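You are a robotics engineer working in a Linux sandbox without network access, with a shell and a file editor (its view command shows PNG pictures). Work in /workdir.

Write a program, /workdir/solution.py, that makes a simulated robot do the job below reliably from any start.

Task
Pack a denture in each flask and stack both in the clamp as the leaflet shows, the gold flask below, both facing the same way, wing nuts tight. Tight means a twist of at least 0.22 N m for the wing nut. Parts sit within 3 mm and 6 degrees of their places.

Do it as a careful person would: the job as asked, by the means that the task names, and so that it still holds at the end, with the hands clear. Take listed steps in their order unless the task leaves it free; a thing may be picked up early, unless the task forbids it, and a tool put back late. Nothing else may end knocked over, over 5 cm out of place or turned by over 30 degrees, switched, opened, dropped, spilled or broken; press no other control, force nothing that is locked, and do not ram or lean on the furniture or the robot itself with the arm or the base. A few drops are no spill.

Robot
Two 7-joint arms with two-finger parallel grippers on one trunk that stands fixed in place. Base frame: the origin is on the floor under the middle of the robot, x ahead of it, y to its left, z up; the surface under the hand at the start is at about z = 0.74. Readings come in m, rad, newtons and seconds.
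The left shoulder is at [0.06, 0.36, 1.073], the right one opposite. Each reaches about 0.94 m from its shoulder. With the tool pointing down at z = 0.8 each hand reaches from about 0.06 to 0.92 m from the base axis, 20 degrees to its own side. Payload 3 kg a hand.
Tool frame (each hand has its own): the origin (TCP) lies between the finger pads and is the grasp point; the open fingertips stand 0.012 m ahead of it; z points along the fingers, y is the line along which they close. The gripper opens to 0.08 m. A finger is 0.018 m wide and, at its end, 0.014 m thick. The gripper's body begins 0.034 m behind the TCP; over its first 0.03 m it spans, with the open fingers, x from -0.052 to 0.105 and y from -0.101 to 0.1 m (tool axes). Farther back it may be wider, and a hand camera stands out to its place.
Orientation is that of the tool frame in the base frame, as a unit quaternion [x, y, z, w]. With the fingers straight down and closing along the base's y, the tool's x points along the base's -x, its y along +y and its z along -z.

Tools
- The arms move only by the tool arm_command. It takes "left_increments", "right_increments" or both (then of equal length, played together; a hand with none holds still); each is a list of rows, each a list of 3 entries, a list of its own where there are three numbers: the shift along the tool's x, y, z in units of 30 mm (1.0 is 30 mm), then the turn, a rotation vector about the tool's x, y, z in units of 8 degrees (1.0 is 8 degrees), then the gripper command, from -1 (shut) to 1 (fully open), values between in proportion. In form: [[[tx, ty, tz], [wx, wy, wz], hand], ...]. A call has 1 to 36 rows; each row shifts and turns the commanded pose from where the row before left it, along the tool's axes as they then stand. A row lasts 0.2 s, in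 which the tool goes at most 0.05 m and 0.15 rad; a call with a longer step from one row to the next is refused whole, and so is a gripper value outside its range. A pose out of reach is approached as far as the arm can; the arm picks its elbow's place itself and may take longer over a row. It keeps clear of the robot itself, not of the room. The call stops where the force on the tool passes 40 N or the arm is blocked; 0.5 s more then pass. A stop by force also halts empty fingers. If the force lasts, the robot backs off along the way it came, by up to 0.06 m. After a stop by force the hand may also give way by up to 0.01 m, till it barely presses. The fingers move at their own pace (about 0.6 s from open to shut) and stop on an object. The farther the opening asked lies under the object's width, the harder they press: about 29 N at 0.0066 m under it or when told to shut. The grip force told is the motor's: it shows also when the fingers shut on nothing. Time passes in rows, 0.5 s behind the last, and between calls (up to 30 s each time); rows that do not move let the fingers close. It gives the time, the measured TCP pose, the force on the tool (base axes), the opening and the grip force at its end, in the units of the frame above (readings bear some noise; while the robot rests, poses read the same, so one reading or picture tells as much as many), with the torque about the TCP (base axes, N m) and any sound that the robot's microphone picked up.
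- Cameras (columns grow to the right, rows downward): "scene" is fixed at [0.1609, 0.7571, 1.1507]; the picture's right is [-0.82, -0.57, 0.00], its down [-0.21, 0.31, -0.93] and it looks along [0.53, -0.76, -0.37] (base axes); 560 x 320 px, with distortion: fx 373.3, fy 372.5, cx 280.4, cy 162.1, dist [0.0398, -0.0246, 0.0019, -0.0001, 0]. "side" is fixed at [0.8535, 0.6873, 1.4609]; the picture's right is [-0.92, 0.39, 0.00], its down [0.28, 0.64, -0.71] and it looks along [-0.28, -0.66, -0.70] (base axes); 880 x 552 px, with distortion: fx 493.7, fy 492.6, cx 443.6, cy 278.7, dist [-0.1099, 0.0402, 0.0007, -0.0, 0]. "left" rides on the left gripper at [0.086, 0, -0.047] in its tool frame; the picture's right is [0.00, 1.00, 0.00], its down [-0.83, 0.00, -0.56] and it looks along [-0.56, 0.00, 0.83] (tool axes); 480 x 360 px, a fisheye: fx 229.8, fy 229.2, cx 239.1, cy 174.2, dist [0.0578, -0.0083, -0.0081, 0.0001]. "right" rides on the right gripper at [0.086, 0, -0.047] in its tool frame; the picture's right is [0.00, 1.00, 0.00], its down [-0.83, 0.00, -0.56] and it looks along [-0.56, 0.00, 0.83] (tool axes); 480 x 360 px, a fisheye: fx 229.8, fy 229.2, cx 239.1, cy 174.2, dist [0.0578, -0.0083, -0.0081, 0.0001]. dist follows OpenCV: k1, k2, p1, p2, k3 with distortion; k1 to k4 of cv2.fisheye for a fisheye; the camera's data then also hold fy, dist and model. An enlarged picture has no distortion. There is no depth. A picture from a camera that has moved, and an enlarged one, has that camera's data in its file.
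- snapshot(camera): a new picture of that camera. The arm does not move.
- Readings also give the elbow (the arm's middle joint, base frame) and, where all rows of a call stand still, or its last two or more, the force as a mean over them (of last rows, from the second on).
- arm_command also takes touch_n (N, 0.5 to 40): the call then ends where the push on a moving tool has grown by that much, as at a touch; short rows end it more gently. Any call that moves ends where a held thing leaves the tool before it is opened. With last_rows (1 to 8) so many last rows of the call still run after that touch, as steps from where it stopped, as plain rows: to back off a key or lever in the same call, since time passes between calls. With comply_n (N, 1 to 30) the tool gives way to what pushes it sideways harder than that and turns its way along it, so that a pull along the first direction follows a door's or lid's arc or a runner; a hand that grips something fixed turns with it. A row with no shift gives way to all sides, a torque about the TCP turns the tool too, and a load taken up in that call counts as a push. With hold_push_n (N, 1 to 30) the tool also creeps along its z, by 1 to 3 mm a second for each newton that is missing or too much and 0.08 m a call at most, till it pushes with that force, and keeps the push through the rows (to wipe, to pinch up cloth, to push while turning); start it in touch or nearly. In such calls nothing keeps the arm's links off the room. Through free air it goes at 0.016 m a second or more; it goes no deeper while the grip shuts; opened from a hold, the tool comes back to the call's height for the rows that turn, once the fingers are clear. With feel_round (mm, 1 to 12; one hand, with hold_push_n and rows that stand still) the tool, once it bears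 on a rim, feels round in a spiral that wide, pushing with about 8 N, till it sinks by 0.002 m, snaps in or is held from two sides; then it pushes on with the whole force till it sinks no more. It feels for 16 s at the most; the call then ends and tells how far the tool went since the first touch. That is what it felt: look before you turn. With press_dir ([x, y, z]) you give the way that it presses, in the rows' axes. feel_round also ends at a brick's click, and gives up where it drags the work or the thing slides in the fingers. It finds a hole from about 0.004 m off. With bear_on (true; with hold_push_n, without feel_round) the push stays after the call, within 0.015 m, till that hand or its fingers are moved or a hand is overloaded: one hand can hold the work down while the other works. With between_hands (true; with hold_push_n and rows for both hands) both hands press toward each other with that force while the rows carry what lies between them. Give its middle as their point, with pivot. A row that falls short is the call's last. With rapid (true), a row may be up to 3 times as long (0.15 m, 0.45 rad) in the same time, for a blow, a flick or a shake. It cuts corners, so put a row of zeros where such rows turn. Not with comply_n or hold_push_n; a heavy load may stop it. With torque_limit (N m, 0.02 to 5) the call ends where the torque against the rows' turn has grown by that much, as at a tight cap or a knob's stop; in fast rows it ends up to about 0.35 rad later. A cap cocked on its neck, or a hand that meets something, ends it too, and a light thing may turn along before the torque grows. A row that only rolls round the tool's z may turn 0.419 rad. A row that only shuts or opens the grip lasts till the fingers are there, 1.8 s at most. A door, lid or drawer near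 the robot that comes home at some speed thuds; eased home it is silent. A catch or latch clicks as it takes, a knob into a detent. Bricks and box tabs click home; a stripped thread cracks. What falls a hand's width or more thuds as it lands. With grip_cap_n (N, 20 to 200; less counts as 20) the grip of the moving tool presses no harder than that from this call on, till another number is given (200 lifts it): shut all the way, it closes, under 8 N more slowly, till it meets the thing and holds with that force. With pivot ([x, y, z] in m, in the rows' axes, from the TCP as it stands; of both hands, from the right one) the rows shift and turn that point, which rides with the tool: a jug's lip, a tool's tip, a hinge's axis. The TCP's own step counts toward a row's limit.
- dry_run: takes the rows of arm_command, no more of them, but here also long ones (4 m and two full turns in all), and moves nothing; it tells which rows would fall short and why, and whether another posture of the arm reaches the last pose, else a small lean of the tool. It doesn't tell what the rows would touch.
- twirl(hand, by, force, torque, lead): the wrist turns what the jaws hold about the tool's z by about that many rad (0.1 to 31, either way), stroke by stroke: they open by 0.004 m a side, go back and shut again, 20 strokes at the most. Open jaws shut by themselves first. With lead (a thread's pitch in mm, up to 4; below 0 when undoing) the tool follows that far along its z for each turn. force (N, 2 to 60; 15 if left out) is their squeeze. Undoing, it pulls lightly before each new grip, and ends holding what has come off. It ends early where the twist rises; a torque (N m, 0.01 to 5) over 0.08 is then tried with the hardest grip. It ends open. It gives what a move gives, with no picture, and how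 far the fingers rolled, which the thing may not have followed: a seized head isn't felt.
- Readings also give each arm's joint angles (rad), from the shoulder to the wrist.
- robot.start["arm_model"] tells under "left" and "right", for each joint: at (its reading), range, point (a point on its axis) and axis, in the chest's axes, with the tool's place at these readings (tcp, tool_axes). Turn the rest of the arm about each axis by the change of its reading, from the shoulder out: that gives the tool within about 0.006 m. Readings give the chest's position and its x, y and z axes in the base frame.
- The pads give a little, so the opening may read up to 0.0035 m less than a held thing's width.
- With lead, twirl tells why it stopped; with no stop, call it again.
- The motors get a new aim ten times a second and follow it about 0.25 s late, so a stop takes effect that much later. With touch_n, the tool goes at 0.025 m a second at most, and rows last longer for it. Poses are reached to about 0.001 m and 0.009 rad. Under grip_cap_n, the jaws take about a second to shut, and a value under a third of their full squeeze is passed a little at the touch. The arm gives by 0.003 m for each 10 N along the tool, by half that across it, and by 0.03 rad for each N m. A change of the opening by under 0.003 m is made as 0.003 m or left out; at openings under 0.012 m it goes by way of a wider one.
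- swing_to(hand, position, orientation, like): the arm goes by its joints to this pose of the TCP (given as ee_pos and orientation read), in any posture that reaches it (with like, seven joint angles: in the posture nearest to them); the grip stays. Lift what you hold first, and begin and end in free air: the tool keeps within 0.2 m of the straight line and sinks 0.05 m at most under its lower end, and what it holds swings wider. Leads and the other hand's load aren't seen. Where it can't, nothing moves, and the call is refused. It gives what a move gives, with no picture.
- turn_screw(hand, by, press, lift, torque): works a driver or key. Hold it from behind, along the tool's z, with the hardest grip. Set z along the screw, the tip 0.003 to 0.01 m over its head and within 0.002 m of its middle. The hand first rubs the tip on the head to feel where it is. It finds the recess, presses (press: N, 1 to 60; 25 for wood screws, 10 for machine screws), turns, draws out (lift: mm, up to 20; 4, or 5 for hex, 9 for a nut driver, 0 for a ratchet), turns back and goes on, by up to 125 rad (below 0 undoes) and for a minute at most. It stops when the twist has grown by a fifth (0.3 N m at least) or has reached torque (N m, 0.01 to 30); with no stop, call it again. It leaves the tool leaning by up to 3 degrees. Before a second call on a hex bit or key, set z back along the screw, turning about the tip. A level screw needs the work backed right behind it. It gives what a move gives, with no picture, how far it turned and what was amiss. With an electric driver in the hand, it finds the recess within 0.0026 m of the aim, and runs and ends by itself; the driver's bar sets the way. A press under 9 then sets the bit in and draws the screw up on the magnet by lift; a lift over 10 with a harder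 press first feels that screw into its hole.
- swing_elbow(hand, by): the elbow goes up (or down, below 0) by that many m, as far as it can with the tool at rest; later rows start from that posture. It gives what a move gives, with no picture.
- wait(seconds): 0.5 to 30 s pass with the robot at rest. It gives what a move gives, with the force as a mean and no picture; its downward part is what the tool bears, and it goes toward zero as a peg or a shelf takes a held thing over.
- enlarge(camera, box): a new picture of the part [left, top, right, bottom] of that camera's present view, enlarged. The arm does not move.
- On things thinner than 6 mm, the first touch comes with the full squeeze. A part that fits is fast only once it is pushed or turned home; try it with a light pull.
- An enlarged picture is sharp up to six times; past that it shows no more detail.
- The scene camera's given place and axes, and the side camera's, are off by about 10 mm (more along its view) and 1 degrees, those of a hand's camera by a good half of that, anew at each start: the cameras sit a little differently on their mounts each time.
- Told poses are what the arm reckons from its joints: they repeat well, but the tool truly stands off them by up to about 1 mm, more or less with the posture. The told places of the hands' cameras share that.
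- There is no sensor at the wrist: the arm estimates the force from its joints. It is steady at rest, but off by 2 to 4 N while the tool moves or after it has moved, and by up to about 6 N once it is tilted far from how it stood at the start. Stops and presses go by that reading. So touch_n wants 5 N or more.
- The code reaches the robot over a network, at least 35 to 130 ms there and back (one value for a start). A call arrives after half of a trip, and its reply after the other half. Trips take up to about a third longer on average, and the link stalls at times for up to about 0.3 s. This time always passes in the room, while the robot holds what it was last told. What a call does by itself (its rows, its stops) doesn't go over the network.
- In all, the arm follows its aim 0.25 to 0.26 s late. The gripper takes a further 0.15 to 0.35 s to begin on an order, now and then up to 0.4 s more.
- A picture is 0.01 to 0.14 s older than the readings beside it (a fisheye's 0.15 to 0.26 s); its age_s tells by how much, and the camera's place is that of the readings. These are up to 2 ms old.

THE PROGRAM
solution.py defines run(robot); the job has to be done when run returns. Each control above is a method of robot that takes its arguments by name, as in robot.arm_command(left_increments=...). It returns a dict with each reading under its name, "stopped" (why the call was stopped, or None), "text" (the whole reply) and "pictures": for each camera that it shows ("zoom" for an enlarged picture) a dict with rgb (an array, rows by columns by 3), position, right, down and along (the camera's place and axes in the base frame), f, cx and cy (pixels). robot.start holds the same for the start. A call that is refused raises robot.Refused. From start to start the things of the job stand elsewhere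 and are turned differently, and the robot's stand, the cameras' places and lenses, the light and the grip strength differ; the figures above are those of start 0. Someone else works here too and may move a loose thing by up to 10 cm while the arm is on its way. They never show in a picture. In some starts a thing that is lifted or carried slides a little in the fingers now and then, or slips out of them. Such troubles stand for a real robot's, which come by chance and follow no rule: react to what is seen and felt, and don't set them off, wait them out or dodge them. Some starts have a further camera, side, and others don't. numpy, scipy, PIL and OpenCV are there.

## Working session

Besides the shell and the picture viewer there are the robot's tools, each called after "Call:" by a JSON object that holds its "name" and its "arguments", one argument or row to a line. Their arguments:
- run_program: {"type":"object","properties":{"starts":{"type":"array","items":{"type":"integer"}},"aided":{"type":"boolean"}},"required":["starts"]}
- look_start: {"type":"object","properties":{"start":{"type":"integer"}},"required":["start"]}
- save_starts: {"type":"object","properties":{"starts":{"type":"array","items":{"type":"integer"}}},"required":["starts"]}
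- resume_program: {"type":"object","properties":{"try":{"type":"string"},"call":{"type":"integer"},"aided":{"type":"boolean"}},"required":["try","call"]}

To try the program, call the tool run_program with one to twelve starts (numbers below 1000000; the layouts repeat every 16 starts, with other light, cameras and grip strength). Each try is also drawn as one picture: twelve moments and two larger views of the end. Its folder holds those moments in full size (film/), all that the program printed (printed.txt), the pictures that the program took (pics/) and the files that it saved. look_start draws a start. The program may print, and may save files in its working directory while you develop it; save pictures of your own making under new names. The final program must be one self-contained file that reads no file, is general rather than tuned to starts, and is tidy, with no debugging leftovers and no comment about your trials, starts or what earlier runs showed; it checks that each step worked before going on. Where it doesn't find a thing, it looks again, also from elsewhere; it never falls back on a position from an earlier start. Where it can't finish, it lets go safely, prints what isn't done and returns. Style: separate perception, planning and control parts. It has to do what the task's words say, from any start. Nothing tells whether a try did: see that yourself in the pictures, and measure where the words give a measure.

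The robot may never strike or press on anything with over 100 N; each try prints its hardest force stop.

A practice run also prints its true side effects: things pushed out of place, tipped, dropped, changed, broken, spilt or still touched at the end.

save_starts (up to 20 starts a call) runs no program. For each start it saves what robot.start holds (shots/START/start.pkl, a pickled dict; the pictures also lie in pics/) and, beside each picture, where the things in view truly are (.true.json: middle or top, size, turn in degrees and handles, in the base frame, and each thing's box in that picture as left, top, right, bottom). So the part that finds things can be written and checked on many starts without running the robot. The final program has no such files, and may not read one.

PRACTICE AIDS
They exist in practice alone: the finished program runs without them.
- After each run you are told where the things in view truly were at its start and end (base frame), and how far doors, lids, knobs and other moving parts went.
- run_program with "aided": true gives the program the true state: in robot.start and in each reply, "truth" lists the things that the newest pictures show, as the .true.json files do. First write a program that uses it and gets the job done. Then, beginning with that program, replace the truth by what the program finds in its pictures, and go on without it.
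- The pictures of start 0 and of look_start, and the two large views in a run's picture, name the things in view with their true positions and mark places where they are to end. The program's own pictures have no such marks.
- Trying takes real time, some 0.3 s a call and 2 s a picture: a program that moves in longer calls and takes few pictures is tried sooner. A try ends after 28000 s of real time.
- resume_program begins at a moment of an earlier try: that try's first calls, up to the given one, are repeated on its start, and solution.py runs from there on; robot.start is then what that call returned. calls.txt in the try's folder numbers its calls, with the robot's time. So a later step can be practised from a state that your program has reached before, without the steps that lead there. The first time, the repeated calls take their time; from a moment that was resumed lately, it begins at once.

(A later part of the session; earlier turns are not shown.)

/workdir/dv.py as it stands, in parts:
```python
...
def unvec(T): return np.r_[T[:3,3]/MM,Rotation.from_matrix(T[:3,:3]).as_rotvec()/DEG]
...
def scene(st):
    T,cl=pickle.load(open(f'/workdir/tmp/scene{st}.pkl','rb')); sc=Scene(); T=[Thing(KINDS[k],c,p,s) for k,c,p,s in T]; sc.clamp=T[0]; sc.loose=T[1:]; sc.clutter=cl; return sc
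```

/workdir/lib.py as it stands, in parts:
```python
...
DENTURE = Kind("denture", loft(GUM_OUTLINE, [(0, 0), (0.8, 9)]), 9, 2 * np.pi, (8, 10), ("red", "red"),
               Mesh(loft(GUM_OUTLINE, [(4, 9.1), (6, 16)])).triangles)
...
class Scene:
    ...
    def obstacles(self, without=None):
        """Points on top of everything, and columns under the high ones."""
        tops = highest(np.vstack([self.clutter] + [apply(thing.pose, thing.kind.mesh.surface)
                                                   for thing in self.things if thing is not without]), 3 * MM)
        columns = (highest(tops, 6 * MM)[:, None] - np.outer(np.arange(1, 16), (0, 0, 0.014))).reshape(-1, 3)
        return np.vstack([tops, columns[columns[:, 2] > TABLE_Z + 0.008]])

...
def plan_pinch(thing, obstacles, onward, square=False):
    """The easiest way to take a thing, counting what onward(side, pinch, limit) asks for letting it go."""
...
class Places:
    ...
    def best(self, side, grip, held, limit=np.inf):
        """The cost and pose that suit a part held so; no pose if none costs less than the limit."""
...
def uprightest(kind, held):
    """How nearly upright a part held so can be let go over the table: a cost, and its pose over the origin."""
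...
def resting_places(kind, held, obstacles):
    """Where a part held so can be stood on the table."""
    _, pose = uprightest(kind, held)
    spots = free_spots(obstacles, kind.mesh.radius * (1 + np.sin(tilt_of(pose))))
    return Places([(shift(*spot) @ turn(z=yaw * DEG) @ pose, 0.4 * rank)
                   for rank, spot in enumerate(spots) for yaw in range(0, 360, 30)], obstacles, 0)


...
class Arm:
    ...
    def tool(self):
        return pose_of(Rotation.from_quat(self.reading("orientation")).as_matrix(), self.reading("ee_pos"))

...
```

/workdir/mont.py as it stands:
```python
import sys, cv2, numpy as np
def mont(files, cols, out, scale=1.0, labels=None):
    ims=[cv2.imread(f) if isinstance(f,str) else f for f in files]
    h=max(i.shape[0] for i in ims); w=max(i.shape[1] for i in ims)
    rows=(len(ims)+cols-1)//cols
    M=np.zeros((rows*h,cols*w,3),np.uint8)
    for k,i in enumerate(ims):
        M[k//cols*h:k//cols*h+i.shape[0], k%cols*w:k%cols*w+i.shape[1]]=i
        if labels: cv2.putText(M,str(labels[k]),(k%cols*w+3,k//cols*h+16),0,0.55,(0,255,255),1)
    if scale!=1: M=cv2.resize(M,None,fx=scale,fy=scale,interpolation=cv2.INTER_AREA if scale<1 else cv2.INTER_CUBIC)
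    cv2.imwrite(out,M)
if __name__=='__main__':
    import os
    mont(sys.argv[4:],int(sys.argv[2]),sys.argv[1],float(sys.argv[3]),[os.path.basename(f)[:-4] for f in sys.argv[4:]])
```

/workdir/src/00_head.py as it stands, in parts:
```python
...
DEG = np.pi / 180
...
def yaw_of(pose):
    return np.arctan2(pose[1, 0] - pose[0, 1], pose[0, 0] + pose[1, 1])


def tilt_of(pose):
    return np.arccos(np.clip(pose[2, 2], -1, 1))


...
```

```bash
cd /workdir && cat src/50_job.py; cat dev/wrap.py mk.py t5.py ed.py lg.sh
```

```text
class Worker:
    """Finds, takes and sets down parts with both arms."""

    def __init__(self, robot):
        self.arms = {side: Arm(robot, side) for side in SIDES}
        self.scene = Scene()
        self.surveys = 0

    def call_arm(self, side):
        """An arm with the bench to itself."""
        for other in self.arms.values():
            if other.side != side:
                other.park()
        return self.arms[side]

    def survey(self):
        offset = 0.015 * (self.surveys % 3)
        self.surveys += 1
        self.scene.read_survey([triple for side in SIDES for triple in self.call_arm(side).survey(offset)])

    def unblocked(self, pictures, thing):
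        return [picture.variant(self.scene.blockers(thing)) for picture in pictures]

    def check_load(self, arm):
        arm.check_load(self.scene.blockers(arm.load.thing))

    def track(self, thing, pictures, span, floor=0.45):
        """Update a thing's pose from pictures. A level thing keeps its height."""
        pictures = self.unblocked(pictures, thing)
        level = tilt_of(thing.pose) < 4 * DEG
        yaws = (0, -6, 6) if span > 8 * MM and thing.kind.period else (0,)
        fit = locate(thing.kind.mesh, pictures, [thing.pose @ turn(z=yaw * DEG) for yaw in yaws],
                     (span, span, 2 * MM * (len(pictures) > 1)), FLAT_DOUBT if level else FREE_DOUBT, 2, (0, 0, 0))
        fit = plainest([polish(thing.kind.mesh, pictures, pose) for pose in (fit.pose, thing.pose)])
        if fit.score < floor:
            raise Mishap(f"the {thing.kind.name} isn't where it was")
        thing.pose = levelled(fit.pose, thing.pose[2, 3]) if level else fit.pose

    def inspect(self, thing):
        """Whether enlarged pictures from two sides confirm a small part; they also settle how it lies."""
        arm = self.call_arm("left" if thing.middle[1] > 0 else "right")
        arm.opening = 0.08
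        x, y, _ = thing.middle - shoulder_of(arm.side)
        pictures = []
        for aside in (-0.05, 0.05):
            arm.travel(shift(*shoulder_of(arm.side)[:2], 1.01) @ turn(z=np.arctan2(y, x))
                       @ shift(min(np.hypot(x, y) + 0.02, 0.74), aside) @ DOWN)
            pictures.append(arm.look(thing.middle[None], 0.04))
        fit = fit_small(thing.kind, self.unblocked(pictures, thing), thing.middle, [8 * MM] * 3)
        thing.pose = grounded(fit.pose)
        return fit.score > 0.55

    def pick(self, thing, pinch):
        """Take a thing, looking at it on the way down, and lift it clear of its neighbours."""
        arm = self.call_arm(pinch.side)
        on_thing = inverse(thing.pose) @ pinch.tool
        way_up = unit((0, 0, 1) - pinch.tool[2, 1] * pinch.tool[:3, 1])
        arm.opening = pinch.opening
        arm.travel(raised(pinch.tool, 0.1))
        self.track(thing, [arm.look_at(thing, 15 * MM)], 12 * MM)
        arm.move(nudged(thing.pose @ on_thing, 0.03 * way_up), step=0.015)
        self.track(thing, [arm.look_at(thing)], 4 * MM)
        goal = thing.pose @ on_thing
        arm.settle(nudged(goal, 0.022 * way_up), 0.8 * MM)
        arm.move(goal, step=0.004, touch_n=9)
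        if distance(arm.tool, goal) > 2.5 * MM:
            raise Mishap(f"something is in the way of the {thing.kind.name}")
        arm.open_to(0)
        if not -4.5 < arm.gap / MM - pinch.grip.width < 5:
            raise Mishap(f"the fingers missed the {thing.kind.name}")
        arm.load = Load(thing, pinch.grip, inverse(arm.tool) @ goal @ pinch.held)
        arm.move(nudged(goal, 0.02 * way_up), step=0.005)
        arm.move(raised(arm.tool, 0.04), step=0.015)
        self.check_load(arm)
        return arm

    def lower(self, arm, target, force):
        """Lower the load onto its target. Returns how far above it the load came to rest."""
        arm.move(raised(arm.tool, target[2, 3] - arm.load.thing.pose[2, 3] - 2.5 * MM), step=0.0025, touch_n=force)
        return arm.load.thing.pose[2, 3] - target[2, 3]

    def insert(self, arm, seat):
        """Lower the load into its seat, feeling round for the way in where it catches."""
        for _ in range(3):
            if self.lower(arm, seat, 12) < 2.8 * MM:
                return
            arm.send([np.eye(4)] * 2, hold_push_n=8, feel_round=3)
            arm.move(raised(arm.tool, 2 * MM))
        raise Mishap(f"the {arm.load.thing.kind.name} won't go home")

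    def let_go(self, arm):
        arm.open_to(release_opening(arm.load.grip))
        arm.move(raised(arm.tool, 0.03), step=0.01)

    def put_down(self, arm):
        """Stand the load on a bare place of the table, as nearly upright as can be."""
        thing, grip, held = arm.load.thing, arm.load.grip, arm.load.pose
        _, place = resting_places(thing.kind, held, self.scene.obstacles(thing)).best(arm.side, grip, held)
        if place is None:
            raise Mishap(f"no room for the {thing.kind.name}")
        arm.travel(raised(place @ inverse(held), 0.04))
        self.lower(arm, place, 8)
        self.let_go(arm)
        thing.pose = place

    def set_aside(self, thing):
        """Bring a thing to a bare place, to take it again from there."""
        pinch = plan_pinch(thing, self.scene.obstacles(thing), lambda _, pinch, __: uprightest(thing.kind, pinch.held)[0])
        if pinch is None:
            raise Mishap(f"no way to take the {thing.kind.name}")
        self.put_down(self.pick(thing, pinch))
        if not self.inspect(thing):
            raise Mishap(f"the {thing.kind.name} isn't where it was put")

    def empty_hands(self):
        for arm in self.arms.values():
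            if arm.load:
                arm.move(raised(arm.tool, 0.03), step=0.005)
                self.put_down(arm)
            elif arm.opening == 0:
                arm.open_to(arm.gap + 8 * MM)


# =============================================================================
# The job
# =============================================================================

class Job(Worker):
    ATTEMPTS = 3

    def __init__(self, robot):
        super().__init__(robot)
        self.steps = leaflet_steps()

    def post(self, index):
        return Thing(POST, "silver", self.scene.clamp.pose @ shift((2 * index - 1) * POST_X * MM, 0, POST_HEIGHT * MM))

    def support_of(self, step):
        return self.scene.stack[-step.support] if step.support else self.scene.clamp

    def seat_of(self, step, posts=None):
        seat = raised(self.support_of(step).pose, step.rise * MM)
        if step.posts:
            tips = np.array([post.pose[:3, 3] for post in posts or map(self.post, step.posts)])
            x, y, _ = tips[-1] - tips[0]
            seat = shift(*tips.mean(0)[:2], seat[2, 3]) @ turn(z=np.arctan2(y, x))
        return seat

    def targets(self, thing, seat):
        """The first flask may face either way."""
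        return twins(thing.kind if self.scene.stack else CLAMP, seat)

    def find(self, step):
        """A loose part for this step; small ones are confirmed from near by."""
        while True:
            fitting = [thing for thing in self.scene.loose + self.scene.doubtful
                       if thing.kind is step.kind and thing.colour == step.colour]
            if not fitting or self.scene.clamp is None:
                raise Mishap(f"no {step.kind.name if self.scene.clamp else CLAMP.name} in sight")
            thing = fitting[0]
            if not thing.kind.small:
                return thing
            (self.scene.loose if thing in self.scene.loose else self.scene.doubtful).remove(thing)
            if self.inspect(thing):
                self.scene.loose.append(thing)
                return thing

    def fetch(self, step):
        """Take a part so that it can go to its seat. Returns the arm, and the turn of the seat that suits it."""
        thing, seat = self.find(step), self.seat_of(step)
        rider = self.scene.rider_of(thing)
        if rider and self.inspect(rider):
            self.set_aside(rider)
        for _ in range(4):
            obstacles = self.scene.obstacles(thing)
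            places = Places(self.targets(thing, seat), obstacles)
            pinch = tilt_of(thing.pose) < 8 * DEG and plan_pinch(thing, obstacles, places.cost, thing.kind is NUT)
            if pinch:
                return self.pick(thing, pinch), inverse(seat) @ places.best(pinch.side, pinch.grip, pinch.held)[1]
            self.set_aside(thing)
        raise Mishap(f"no way to bring the {thing.kind.name} to its seat")

    def choose_release(self, arm, seat):
        """The pose in which to let the load go for its seat, given how it sits in the fingers."""
        thing = arm.load.thing
        poses = [(pose, cost + 3 * np.linalg.norm(turn_between(thing.pose, pose))) for pose, cost in self.targets(thing, seat)]
        _, target = Places(poses, self.scene.obstacles(thing), 0).best(arm.side, arm.load.grip, arm.load.pose)
        if target is None:
            raise Mishap(f"the {thing.kind.name} sits badly in the fingers")
        return target

    def aim_at_stack(self, arm, step, twist):
        """Hold a flask's part just over its seat, and return the pose in which to let it go."""
        support = self.support_of(step)

        def hover(height):
            return raised(self.seat_of(step) @ twist @ inverse(arm.load.pose), height)

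        arm.travel(at_least(hover(0), arm.clear_height(hover(0))))
        self.check_load(arm)
        self.find_clamp(arm)
        pictures = [arm.look_at(support)]
        twist = inverse(self.seat_of(step)) @ self.choose_release(arm, self.seat_of(step))
        arm.move(at_least(hover(0), max(arm.tool[2, 3], arm.clear_height(hover(0)))))
        arm.creep(hover((step.entry + 55) * MM))
        self.track(support, pictures + [arm.look_at(support)], 5 * MM, 0.33)
        arm.creep(hover((step.entry + 10) * MM))
        self.check_load(arm)
        arm.creep(hover((step.entry + 5) * MM))
        arm.settle(hover((step.entry + 3) * MM))
        return self.seat_of(step) @ twist

    def find_clamp(self, arm):
        clamp = self.scene.clamp
        before = clamp.pose
        self.track(clamp, [arm.look(apply(before, CLAMP.mesh.corners * (1, 1, 0.1)), 10 * MM)], 10 * MM, 0.35)
        after, clamp.pose = clamp.pose, before
        if distance(before, after) > 3 * MM or abs(yaw_of(inverse(before) @ after)) > 1.5 * DEG:
            self.scene.move_clamp(after)

    def aim_at_posts(self, arm, step, twist):
        """Hold a part just over the tips of its posts, and return its seat as measured."""
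        posts = [self.post(index) for index in step.posts]

        def hover(height, aside=0.0):
            seat = self.seat_of(step, posts) @ twist
            return raised(seat, posts[0].pose[2, 3] + height - seat[2, 3]) @ inverse(arm.load.pose) @ shift(y=aside)

        pictures = []
        for way in (-1, 1):
            (arm.move if pictures else arm.travel)(hover(0.025, way * (36 + 0.7 * arm.load.grip.width) * MM))
            pictures.append([arm.look_at(post) for post in posts])
        for post, pair in zip(posts, zip(*pictures)):
            self.track(post, pair, 6 * MM, 0.3)
        arm.move(hover(0.01), step=0.025)
        self.check_load(arm)
        arm.settle(hover(0.003))
        return self.seat_of(step, posts) @ twist

    def confirm_seated(self, arm, thing, seat):
        """Look at a part that was let go on the stack."""
        thing.pose = seat
        pictures = [arm.look_at(thing)]
        arm.move(raised(arm.tool, 0.06))
        pictures = self.unblocked(pictures + [arm.look_at(thing)], thing)
        fits = [locate(thing.kind.mesh, pictures, [seat], [4 * MM] * 3, doubt) for doubt in (FLAT_DOUBT, FREE_DOUBT)]
        fit = plainest([polish(thing.kind.mesh, pictures, fit.pose) for fit in fits], 0.08)
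        if fit.score < 0.4 or distance(fit.pose, seat) > 4 * MM or tilt_of(fit.pose) > 4 * DEG:
            raise Mishap(f"the {thing.kind.name} isn't seated")
        thing.pose = levelled(fit.pose, seat[2, 3])

    def fit_part(self, step):
        arm, twist = self.fetch(step)
        thing = arm.load.thing
        aim = self.aim_at_posts if step.posts else self.aim_at_stack
        target = aim(arm, step, twist)
        self.insert(arm, target)
        self.let_go(arm)
        flat = target if step.posts else nearest_twin(CLAMP, self.seat_of(step), target)
        self.confirm_seated(arm, thing, flat)
        self.scene.loose.remove(thing)
        self.scene.stack.append(thing)

    def face_nut(self, arm, nut):
        """Bring the open fingers round a nut, and see how high it stands and where its wings point."""
        tool, _ = plan_stroke(arm.side, nut.pose)
        arm.opening = 0.048
        near = distance(arm.tool, tool) < 5 * MM
        if not near:
            arm.travel(raised(tool, 0.028))
        pictures = self.unblocked([arm.look_at(nut, 14 * MM)], nut)
        fit = locate(NUT.mesh, pictures, [nut.pose @ turn(z=yaw * DEG) for yaw in range(-90, 90, 10)],
                     (MM, MM, 4 * MM), [0.2 * MM, 0.2 * MM, 5 * MM, 0.3 * DEG, 0.3 * DEG, 10 * DEG], pivot=(0, 0, 0))
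        if fit.score < 0.45:
            raise Mishap("the wing nut isn't on its post")
        nut.pose = shift(*nut.pose[:2, 3], fit.pose[2, 3]) @ turn(z=yaw_of(fit.pose))
        if not near:
            arm.move(raised(plan_stroke(arm.side, nut.pose)[0], 0.028))

    def stroke(self, arm, nut, pace, torque):
        """Turn a nut as far as the wrist goes in one call. Returns whether it resisted with the torque."""
        self.face_nut(arm, nut)
        tool, angle = plan_stroke(arm.side, nut.pose)
        arm.settle(tool, 0.6 * MM)
        arm.open_to(0)
        before = arm.tool
        count = min(round(angle / pace), 36)
        stopped = arm.send([turn(z=pace) @ shift(z=THREAD_LEAD * pace)] * count, torque_limit=torque)
        turned = wrap(yaw_of(inverse(before) @ arm.tool) - 2) + 2
        nut.pose = nut.pose @ turn(z=-turned) @ shift(z=-THREAD_LEAD * turned)
        arm.open_to(0.048)
        return stopped

    def tighten(self):
        """Run both nuts down, then tighten them by turns so that the bar stays level."""
        arm = self.call_arm("left" if self.scene.clamp.middle[1] > 0 else "right")
        washers, nuts = self.scene.stack[-4:-2], self.scene.stack[-2:]
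        for washer, nut in zip(washers, nuts):
            for _ in range(14):
                if nut.pose[2, 3] < washer.pose[2, 3] + WASHER.height + 2 * MM or self.stroke(arm, nut, 18 * DEG, 0.5):
                    break
        for pace, torque in ((5 * DEG, 0.4), (1.8 * DEG, 0.65)):
            if not any(all([self.stroke(arm, nut, pace, torque) for nut in nuts]) for _ in range(12)):
                raise Mishap("the wing nuts don't get tight")

    def persist(self, task, *details):
        """Do a task; after a mishap, empty the hands, look over the bench and try again."""
        for attempt in range(self.ATTEMPTS):
            try:
                if attempt:
                    self.empty_hands()
                    self.survey()
                return task(*details)
            except Mishap as mishap:
                print(f"Trouble: {mishap}.")
        raise Mishap("too many troubles")

    def work(self):
        if not self.surveys:
            for side in SIDES:
                self.call_arm(side).calibrate()
            self.survey()
        for step in self.steps[len(self.scene.stack):]:
            self.persist(self.fit_part, step)
        self.persist(self.tighten)
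        for arm in self.arms.values():
            arm.park()


def run(robot):
    Job(robot).work()


# ---------------- dev wrapper ----------------
import pickle, io, base64, zlib, time, traceback
_G = globals()
class _P(pickle.Pickler):
    def persistent_id(s, o):
        if isinstance(o, _Rec): return 'ROBOT'
        if isinstance(o, Kind) or (isinstance(o, type) and o.__module__ == Kind.__module__):
            return next(k for k, v in _G.items() if v is o)
def _dumps(o):
    b = io.BytesIO(); _P(b).dump(o); return b.getvalue()
def _loads(b, robot):
    u = pickle.Unpickler(io.BytesIO(b)); u.persistent_load = lambda k: robot if k == 'ROBOT' else _G[k]; return u.load()
def _v(T):
    return '[%.1f %.1f %.1f|%.1f %.1f %.1f]' % (*T[:3, 3] / MM, T[0, 2] / DEG, T[1, 2] / DEG, yaw_of(T if T[2, 2] > 0 else DOWN @ T) / DEG)
class _Rec:
    def __init__(s, robot, n=0):
        s.r = robot; s.start = robot.start; s.Refused = robot.Refused; s.n = n; s.f = open('replies.pkl', 'wb'); s.t = 0
        s.keep('start', {}, robot.start)
    def keep(s, name, kw, r):
        r = dict(r)
        r['pictures'] = {c: dict(p, rgb=cv2.imencode('.png', p['rgb'])[1]) for c, p in (r.get('pictures') or {}).items()}
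        pickle.dump((s.n, name, kw, r), s.f); s.f.flush()
    def __getattr__(s, name):
        def call(**kw):
            try: r = getattr(s.r, name)(**kw)
            except s.Refused as e:
                print('  REFUSED', name, e); raise
            s.n += 1; s.keep(name, kw, r); s.t = r.get('time', s.t)
            if r.get('stopped') and 'as much as was asked' not in r['stopped']: print('  #%d STOP %s' % (s.n, r['stopped'][:110]))
            if 'feel_round' in kw: print('  #%d FEEL' % s.n, [l for l in r['text'].split('\n') if not l.startswith(('left_', 'right_', 'chest', 'time'))])
            for word in ('sound', 'heard', 'reach', 'short', 'leant'):
                if word in r['text']: i = r['text'].index(word); print('  #%d TEXT %r' % (s.n, r['text'][max(i - 60, 0):i + 90])); break
            return r
        return call
_R = [None]; _HOOK = [None]
def _trace():
    loc = locate
    def locate_(mesh, pictures, guesses, *a, **k):
        fit = loc(mesh, pictures, guesses, *a, **k); st = [f.name for f in traceback.extract_stack()]
        if 'read_survey' not in st:
            name = next((n for n, v in _G.items() if isinstance(v, Kind) and v.mesh is mesh), '?')
            print('  #%d %s/%s %s %.2f %s d%s' % (_R[0].n, st[-3][:8], st[-2][:8], name, fit.score, _v(fit.pose), np.round((fit.pose - guesses[len(guesses) // 2])[:3, 3] / MM, 1)))
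            if _HOOK[0]: _HOOK[0](_R[0].n, name, mesh, pictures, guesses, a, k, fit)
        return fit
    _G['locate'] = locate_
    pl = plainest
    def plainest_(fits, *a):
        fit = pl(fits, *a); st = [f.name for f in traceback.extract_stack()]
        if 'read_survey' not in st: print('  #%d => %s %s %s' % (_R[0].n, st[-2][:8], ' '.join('%.2f%s' % (f.score, '*' * (f is fit)) for f in fits), _v(fit.pose)))
        return fit
    _G['plainest'] = plainest_
    def after(cls, name, text):
        f = getattr(cls, name, None)
        def g(s, *a, **k):
            r = f(s, *a, **k); _R[0].n > 30 and print('  #%d %s %s' % (_R[0].n, name, text(s, r, *a))); return r
        if f: setattr(cls, name, g)
    after(Worker, 'lower', lambda s, r, arm, *a: '%.1f F%s' % (r / MM, np.round(arm.reading('force'), 1)))
    after(Arm, 'open_to', lambda s, r, o: '%.1f gap %.1f N %.0f F%s %s' % (o / MM, s.gap / MM, s.reading('grip_force'), np.round(s.reading('force')), _v(s.tool)))
    after(Scene, 'read_survey', lambda s, r, *a: ' '.join('%s(%.0f,%.0f)%.2f' % (t.kind.name.split()[-1], *t.middle[:2] / MM, t.score) for t in s.things + s.doubtful))
    after(Job, 'stroke', lambda s, r, arm, nut, pace, tq: '%s %.1f %s' % (r, pace / DEG, _v(nut.pose)))
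    tg = Job.tighten
    def tighten_(s):
        print('STEP 19 tighten call %d t=%.0f' % (_R[0].n, _R[0].t))
        if _R[0].f: open('state_19_%d.pkl' % _R[0].n, 'wb').write(_dumps(s))
        if 19 >= _STOP: raise _Stop
        tg(s); print('DONE t=%.0f cpu=%.0f mishaps %d' % (_R[0].t, time.process_time(), open('log.txt').read().count('MISHAP')))
    Job.tighten = tighten_
    pick = Worker.pick
    def pick_(s, thing, t, *a, **k):
        print('  pick %s %s %s lean %.0f cost %.1f %s -> %s' % (thing.kind.name, _v(thing.pose), t.side, np.arccos(-t.tool[2, 2].clip(-1)) / DEG, t.cost, (t.grip.at, t.grip.direction), _v(t.held)))
        return pick(s, thing, t, *a, **k)
    Worker.pick = pick_
    Mishap.__init__ = lambda s, *a: (print('  #%d MISHAP' % _R[0].n, *a), Exception.__init__(s, *a))[1]
    fp = Job.fit_part
    def fit_part_(s, step, *a):
        k = len(s.scene.stack); print('STEP %d %s call %d t=%.0f cpu=%.0f' % (k, step.kind.name, _R[0].n, _R[0].t, time.process_time()))
        if _R[0].f: open('state_%02d_%d.pkl' % (k, _R[0].n), 'wb').write(_dumps(s))
        if k >= _STOP: raise _Stop
        return fp(s, step, *a)
    Job.fit_part = fit_part_
class _Stop(BaseException): pass
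_run = run
def _resume(job): job.work()
def run(robot):
    import sys; out = sys.stdout; sys.stdout = open('log.txt', 'w', buffering=1)
    _trace(); rec = _R[0] = _Rec(robot, _CALL)
    try:
        if _STATE:
            job = _loads(zlib.decompress(base64.b64decode(_STATE)), rec); job.steps = leaflet_steps()
            for a in job.arms.values(): a.linkage = Linkage(a.side, _MODEL)
            _resume(job)
        else: _run(rec)
    except _Stop: pass
    except Exception: print(traceback.format_exc()[-700:])
    sys.stdout = out; print(open('log.txt').read().strip().split('\n')[-1][:200])
_MODEL = {'arm_model': {'left': {'at': [0.1213, 0.13893, 0.08831, 1.96367, -0.01396, 1.03934, 0.21468], 'range': [[-2.86234, 2.86234], [-1.72788, 1.72788], [-2.86234, 2.86234], [0.10472, 3.03687], [-2.86234, 2.86234], [-0.57596, 3.12414], [-3.64774, 2.07694]], 'point': [[0.06, 0.36, 0.0], [0.06, 0.36, 0.0], [0.1034, 0.3547, 0.313], [0.1834, 0.3376, 0.3016], [0.5478, 0.2588, 0.1782], [0.5478, 0.2588, 0.1782], [0.6338, 0.24, 0.0712]], 'axis': [[0.0, 0.0, -1.0], [0.1211, 0.9926, 0.0], [-0.1375, 0.0168, -0.9904], [0.2073, 0.9782, -0.0122], [-0.8421, 0.1848, 0.5066], [0.2142, 0.9768, -0.0002], [-0.0001, 0.0002, 1.0]], 'slides': [False, False, False, False, False, False, False], 'tcp': [0.6338, 0.24, -0.0288], 'tool_axes': [[-1.0, 0.0013, -0.0001], [0.0013, 1.0, -0.0002], [0.0001, -0.0002, -1.0]]}, 'right': {'at': [0.19949, -0.1878, 0.09093, 2.33054, 0.02042, 0.99711, 0.27768], 'range': [[-2.86234, 2.86234], [-1.72788, 1.72788], [-2.86234, 2.86234], [0.10472, 3.03687], [-2.86234, 2.86234], [-0.57596, 3.12414], [-3.64774, 2.07694]], 'point': [[0.06, -0.36, 0.0], [0.06, -0.36, 0.0], [0.0022, -0.3717, 0.3104], [0.0798, -0.3484, 0.3258], [0.4327, -0.246, 0.187], [0.4327, -0.246, 0.187], [0.5174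, -0.2218, 0.0801]], 'axis': [[0.0, 0.0, 1.0], [-0.1982, 0.9802, 0.0], [-0.183, -0.037, 0.9824], [-0.2848, 0.9585, -0.0169], [0.8082, 0.2305, -0.5419], [-0.2742, 0.9617, 0.0002], [0.0008, 0.0004, -1.0]], 'slides': [False, False, False, False, False, False, False], 'tcp': [0.5175, -0.2218, -0.0199], 'tool_axes': [[-1.0, -0.0001, -0.0008], [-0.0001, 1.0, 0.0004], [0.0008, 0.0004, -1.0]]}}, 'chest position': [0.0, 0.0, 1.0731]}
"""mk.py [stop=K] [state=runs/X/state_..pkl] [extra=dev/foo.py]: dev build of solution.py"""
import sys,glob,base64,zlib
a=dict(x.split('=') for x in sys.argv[1:])
lib=''.join(open(f).read() for f in sorted(glob.glob('/workdir/src/*.py'))); open('/workdir/lib.py','w').write(lib)
s=lib+open('/workdir/dev/wrap.py').read(); st=None; call=0
if 'state' in a:
    f=sorted(glob.glob(a['state']))[0]; st=base64.b64encode(zlib.compress(open(f,'rb').read())); call=int(f[:-4].split('_')[-1]); print(f,'call',call)
s+=f"_STOP={a.get('stop',99)}\n_CALL={call}\n_STATE={st}\n"+(open(a['extra']).read() if 'extra' in a else '')
open('/workdir/solution.py','w').write(s); compile(s,'s','exec')
from dv import *
import sys,os
for st in map(int,sys.argv[1:]):
    J=Job.__new__(Job); sc=J.scene=scene(st); out=[]; t=time.time()
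    d=lambda tr:f"{tr.side[0]}{tr.cost:.0f}/{np.arccos(-tr.tool[2,2].clip(-1))/DEG:.0f}"+(lambda a:'s%.0f'%a if a>1 else '')(np.linalg.norm(turn_between(th.pose,tr.tool@tr.held))/DEG) if tr else 'NONE'
    def aside(x):
        global th; o,th=th,x
        ob=sc.obstacles(x); p=plan_pinch(x,ob,lambda _,p,__:uprightest(x.kind,p.held)[0]); s=d(p)
        if p: q=resting_places(x.kind,p.held,ob).best(p.side,p.grip,p.held)[1]; s+='t%.0f'%(tilt_of(q)/DEG); x.pose=levelled(q,TABLE_Z)
        th=o; return s
    for step in leaflet_steps():
        th=next(x for x in sc.loose if x.kind is step.kind and x.colour==step.colour); seat=J.seat_of(step); s=th.kind.name.split()[-1][:3]+'(%.0f,%.0f):'%tuple(th.middle[:2]*1000)
        r=sc.rider_of(th)
        if r: s+='R'+aside(r)+' '
        for k in range(2):
            ob=sc.obstacles(th); P=Places(J.targets(th,seat),ob); tr=tilt_of(th.pose)<8*DEG and plan_pinch(th,ob,P.cost,th.kind is NUT)
            if tr or k: break
            s+='D'+aside(th)+'>'
        if not tr or tr.cost>9 or s[-1]!=':': out.append(s+d(tr))
        th.pose=nearest_twin(CLAMP,seat,P.best(tr.side,tr.grip,tr.held)[1]) if tr else seat; sc.loose.remove(th); sc.stack.append(th)
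    print(st,f'{time.time()-t:.0f}s',*out,flush=True)
def sub(f,a,b,n=1):
    f='/workdir/src/'+f; s=open(f).read(); assert s.count(a)>=1,(f,a[:60]); assert n==0 or s.count(a)==n,(f,a[:60],s.count(a)); open(f,'w').write(s.replace(a,b))
def span(f,a,b,new):
    f='/workdir/src/'+f; s=open(f).read(); i=s.index(a); j=s.index(b,i+1) if b else len(s); open(f,'w').write(s[:i]+new+s[j:])
#!/bin/bash
# lg.sh RUN [pattern]: brief log
for d in /workdir/runs/$1*; do echo "== $(basename $d)"; grep -v '^  File\|^    ' $d/log.txt | grep -E "${2:-STEP|  pick|lower|confirm|MISHAP|STOP|TEXT|Error|REFUSED}" | cut -c1-190; done
```

```bash
cd /workdir && cat dv.py | head -60 && cat > t9.py <<'E'
from dv import *
import sys
st=int(sys.argv[1]); sc=scene(st)
for t in sc.things: print(t.kind.name, np.round(t.middle*1000), 'tilt %.0f yaw %.0f'%(tilt_of(t.pose)/DEG, yaw_of(t.pose)/DEG), '%.2f'%t.score)
E
OMP_NUM_THREADS=1 python t9.py 13
```

```text
from lib import *
import pickle,glob,json,time
from mont import mont
np.set_printoptions(precision=3,suppress=True,linewidth=200)
def told(z): return pose_of(Rotation.from_matrix(np.stack([z['right'],z['down'],z['along']],1)).as_matrix(),z['position'])
def load(run,start='*'):
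    d=glob.glob(f'/workdir/runs/{run:03d}_start{start}')[0]
    L=pickle.load(open(d+'/log.pkl','rb')); fs=sorted(glob.glob(d+'/pics/*zoom.png'),key=lambda f:int(f.split('/')[-1].split('_')[0]))
    out=[]
    for z,f in zip(L,fs):
        p=Picture(cv2.imread(f)[:,:,::-1].copy(),z['f'],(z['cx'],z['cy']),told(z)); p.z=z; p.told=told(z); out.append(p)
    return out
def draw(p,items=(),edges=False,k=2,gamma=0.75):
    im=cv2.resize((255*(p.rgb[:,:,::-1]/255.)**gamma).astype(np.uint8),None,fx=k,fy=k,interpolation=cv2.INTER_CUBIC)
    if edges:
        for (x,y),w in zip(p.edges[0],p.edges[2]): im[int((y+.5)*k),int((x+.5)*k)]=(255,int(255*(1-w)),0)
    for mesh,pose in items:
        pts,_,c=p.visible_edges(mesh,pose)
        for (x,y),cc in zip(p.project(apply(pose,pts)),c):
            X,Y=int((x+.5)*k),int((y+.5)*k); im[Y-(k>1):Y+1,X-(k>1):X+1]=(0,0,255) if cc else (0,200,0)
    return im
def ortho(p,pose,half,res=0.2):
    n=int(2*half/res); g=(np.arange(n)-n/2+.5)*res*MM; X,Y=np.meshgrid(g,-g)
    uv=p.project(apply(pose,np.dstack([X,Y,0*X]))).astype(np.float32)
    im=cv2.remap(p.rgb[:,:,::-1].copy(),uv[...,0],uv[...,1],cv2.INTER_CUBIC)
    im=(255*(im/255.)**0.75).astype(np.uint8)
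    for a in range(-int(half//10)*10,int(half)+1,10):
        for b in range(-int(half//10)*10,int(half)+1,10):
            cv2.drawMarker(im,(int(n/2+a/res),int(n/2-b/res)),(0,0,255),cv2.MARKER_CROSS,9 if a==0 and b==0 else 3)
    return im
def vec(x): return shift(*(np.array(x[:3])*MM))@turn(*(np.array(x[3:6])*DEG))
def unvec(T): return np.r_[T[:3,3]/MM,Rotation.from_matrix(T[:3,:3]).as_rotvec()/DEG]
MOUNT0=vec([85.8,0,-47.4,-26.81,-26.81,87.08])
def survey(st):
    C=pickle.load(open('/workdir/tmp/mounts.pkl','rb')); out=[]
    for p in load(8+(st>7),st):
        if p.z['tag']=='survey':
            p.tool=pose_of((p.told@inverse(MOUNT0))[:3,:3],p.z['ee']); p.pose=p.tool@C[st,p.z['side']]; out.append(p)
    return out
def truth(st):
    T={}
    for f in glob.glob(f'/workdir/shots/{st}/pics/*.true.json'):
        for t in json.load(open(f))['things']: T[t['name'],tuple(t['centre'])]=t
    return list(T.values())
def mosaic(S,x=(0.28,0.96),y=(-0.52,0.56),res=1.0,z=0.745):
    X,Y=np.meshgrid(np.arange(*x,res*MM),np.arange(*y,res*MM),indexing='ij'); P=np.dstack([X,Y,0*X+z])
    best=np.full(X.shape,9.); M=np.zeros(X.shape+(3,),np.uint8)
    for p in S:
        uv=p.project(P).astype(np.float32); d=np.hypot(X-p.eye[0],Y-p.eye[1])+9*~p.contains(uv,0)
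        im=cv2.remap(p.rgb[:,:,::-1].copy(),uv[...,0],uv[...,1],cv2.INTER_LINEAR); m=d<best; M[m]=im[m]; best[m]=d[m]
    return (255*(M/255.)**0.75).astype(np.uint8)
def calibrated(run,st):
    C=pickle.load(open('/workdir/tmp/mounts.pkl','rb')); L=load(run,st)
    for p in L:
        p.tool=pose_of((p.told@inverse(MOUNT0))[:3,:3],p.z['ee']); p.pose=p.cam=p.tool@C[st,p.z['side']]
        p.blockers=apply(p.tool,np.concatenate([PALM.triangles,Mesh(finger_faces(p.z['gap'])).triangles]))
    return L
def kind_of(name): return next(k for k in KINDS if k.name.split()[-1] in name)
def true_things(st):
    return [Thing(kind_of(t['name']),'',shift(*t['centre'][:2],.74)@turn(z=t['yaw']*DEG)@shift(y=-.001*('denture' in t['name']))) for t in truth(st) if not kind_of(t['name']).small]
clamp [650.  23. 844.] tilt 0 yaw 88 0.00
peg board [835.  15. 747.] tilt 0 yaw -90 0.73
flask bottom [536. 202. 756.] tilt 0 yaw -99 0.90
flask bottom [ 510. -170.  757.] tilt 0 yaw 139 0.86
flask top [710. 173. 757.] tilt 0 yaw -89 0.91
flask top [ 691. -154.  757.] tilt 0 yaw -119 0.87
flask lid [ 671. -362.  748.] tilt 0 yaw -106 0.89
flask lid [699. 300. 748.] tilt 0 yaw 116 0.86
plaster mould [ 555. -318.  754.] tilt 0 yaw 97 0.94
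plaster mould [522. 341. 754.] tilt 0 yaw 112 0.93
denture [798. 157. 744.] tilt 0 yaw -82 0.85
denture [ 808. -173.  745.] tilt 0 yaw 141 0.84
pressure bar [746.  16. 747.] tilt 0 yaw 90 0.93
knock-out disc [839. 317. 746.] tilt 0 yaw 0 0.92
knock-out disc [ 842. -272.  747.] tilt 0 yaw -1 0.88
spring [845.  18. 763.] tilt 0 yaw 1 0.89
spring [853.  82. 763.] tilt 0 yaw -2 0.89
wing nut [790. -83. 751.] tilt 105 yaw -27 0.74
wing nut [487.  -3. 751.] tilt 0 yaw 138 0.69
washer [897. 338. 743.] tilt 0 yaw -1 0.73
washer [793.  81. 748.] tilt 49 yaw 4 0.71
```

```bash
cd /workdir && cat > t9.py <<'E'
from dv import *
import sys
st=int(sys.argv[1]); sc=scene(st)
for x in sc.loose:
    if tilt_of(x.pose)>8*DEG or x.kind is DENTURE:
        t=time.time()
        ob=sc.obstacles(x); p=plan_pinch(x,ob,lambda _,p,__:uprightest(x.kind,p.held)[0])
        print(x.kind.name, np.round(x.middle*1000), p and (p.side,round(p.cost,1),p.grip,unvec(p.held),np.arccos(-p.tool[2,2])/DEG))
        if p:
            c,q=uprightest(x.kind,p.held); print('  ',c,unvec(q)); R=resting_places(x.kind,p.held,ob); print('  ',len(R.poses),[np.round(a[0][:2,3],2) for a in R.poses[::12]],R.best(p.side,p.grip,p.held)[0],time.time()-t)
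E
OMP_NUM_THREADS=1 python t9.py 13
```

```text
denture [798. 157. 744.] ('left', np.float64(9.5), Grip(at=(0, 8, 5.5), direction=0, width=56.4, height=2.5, depth=3.8, cost=0.3), array([-12.978,  -0.   ,  13.305, 115.23 , 115.23 ,  22.398]), np.float64(21.995451141856893))
   0.4830729166668638 [ 0.961 -0.     0.216  0.393  0.393 89.999]
   60 [array([ 0.39, -0.  ]), array([0.51, 0.08]), array([0.39, 0.12]), array([ 0.47, -0.08]), array([0.41, 0.24])] 0.0 0.4735085964202881
denture [ 808. -173.  745.] ('right', np.float64(2.6), Grip(at=(0, 8, 5.5), direction=0, width=56.4, height=2.5, depth=3.8, cost=0.3), array([  -8.   ,   -0.   ,   13.701, -127.279, -127.279,    0.   ]), np.float64(0.0019447863620174807))
   0.0 [ 1. -0.  0.  0.  0. 90.]
   60 [array([ 0.39, -0.  ]), array([0.51, 0.08]), array([0.39, 0.12]), array([ 0.47, -0.08]), array([0.41, 0.24])] 5.733547677514959e-16 0.04071545600891113
wing nut [790. -83. 751.] ('right', np.float64(30.1), Grip(at=(0, 0, 16.5), direction=0, width=36.2, height=2, depth=12, cost=1.0), array([  8.454,  -0.   ,  17.548, -87.256, -87.256,  55.588]), np.float64(39.83496259066952))
   12.229166666666673 [-5.707  0.     5.191 27.411 27.411 86.937]
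   60 [array([0.38, 0.  ]), array([0.48, 0.08]), array([0.38, 0.14]), array([ 0.46, -0.08]), array([0.42, 0.26])] 7.125653458062393 0.565115213394165
washer [793.  81. 748.] ('left', np.float64(17.9), Grip(at=(0, 0, 3.5), direction=90, width=24, height=3, depth=2.8, cost=0.0), array([ -5.594,   0.   ,  12.99 , 178.46 ,  -0.   , -23.495]), np.float64(36.198259768907214))
   0.6971708611019589 [   0.       0.       1.855   -0.       0.    -180.   ]
   60 [array([0.41, 0.  ]), array([0.49, 0.08]), array([ 0.49, -0.08]), array([0.39, 0.14]), array([ 0.61, -0.22])] 1.1071554490365272 2.877887010574341
```

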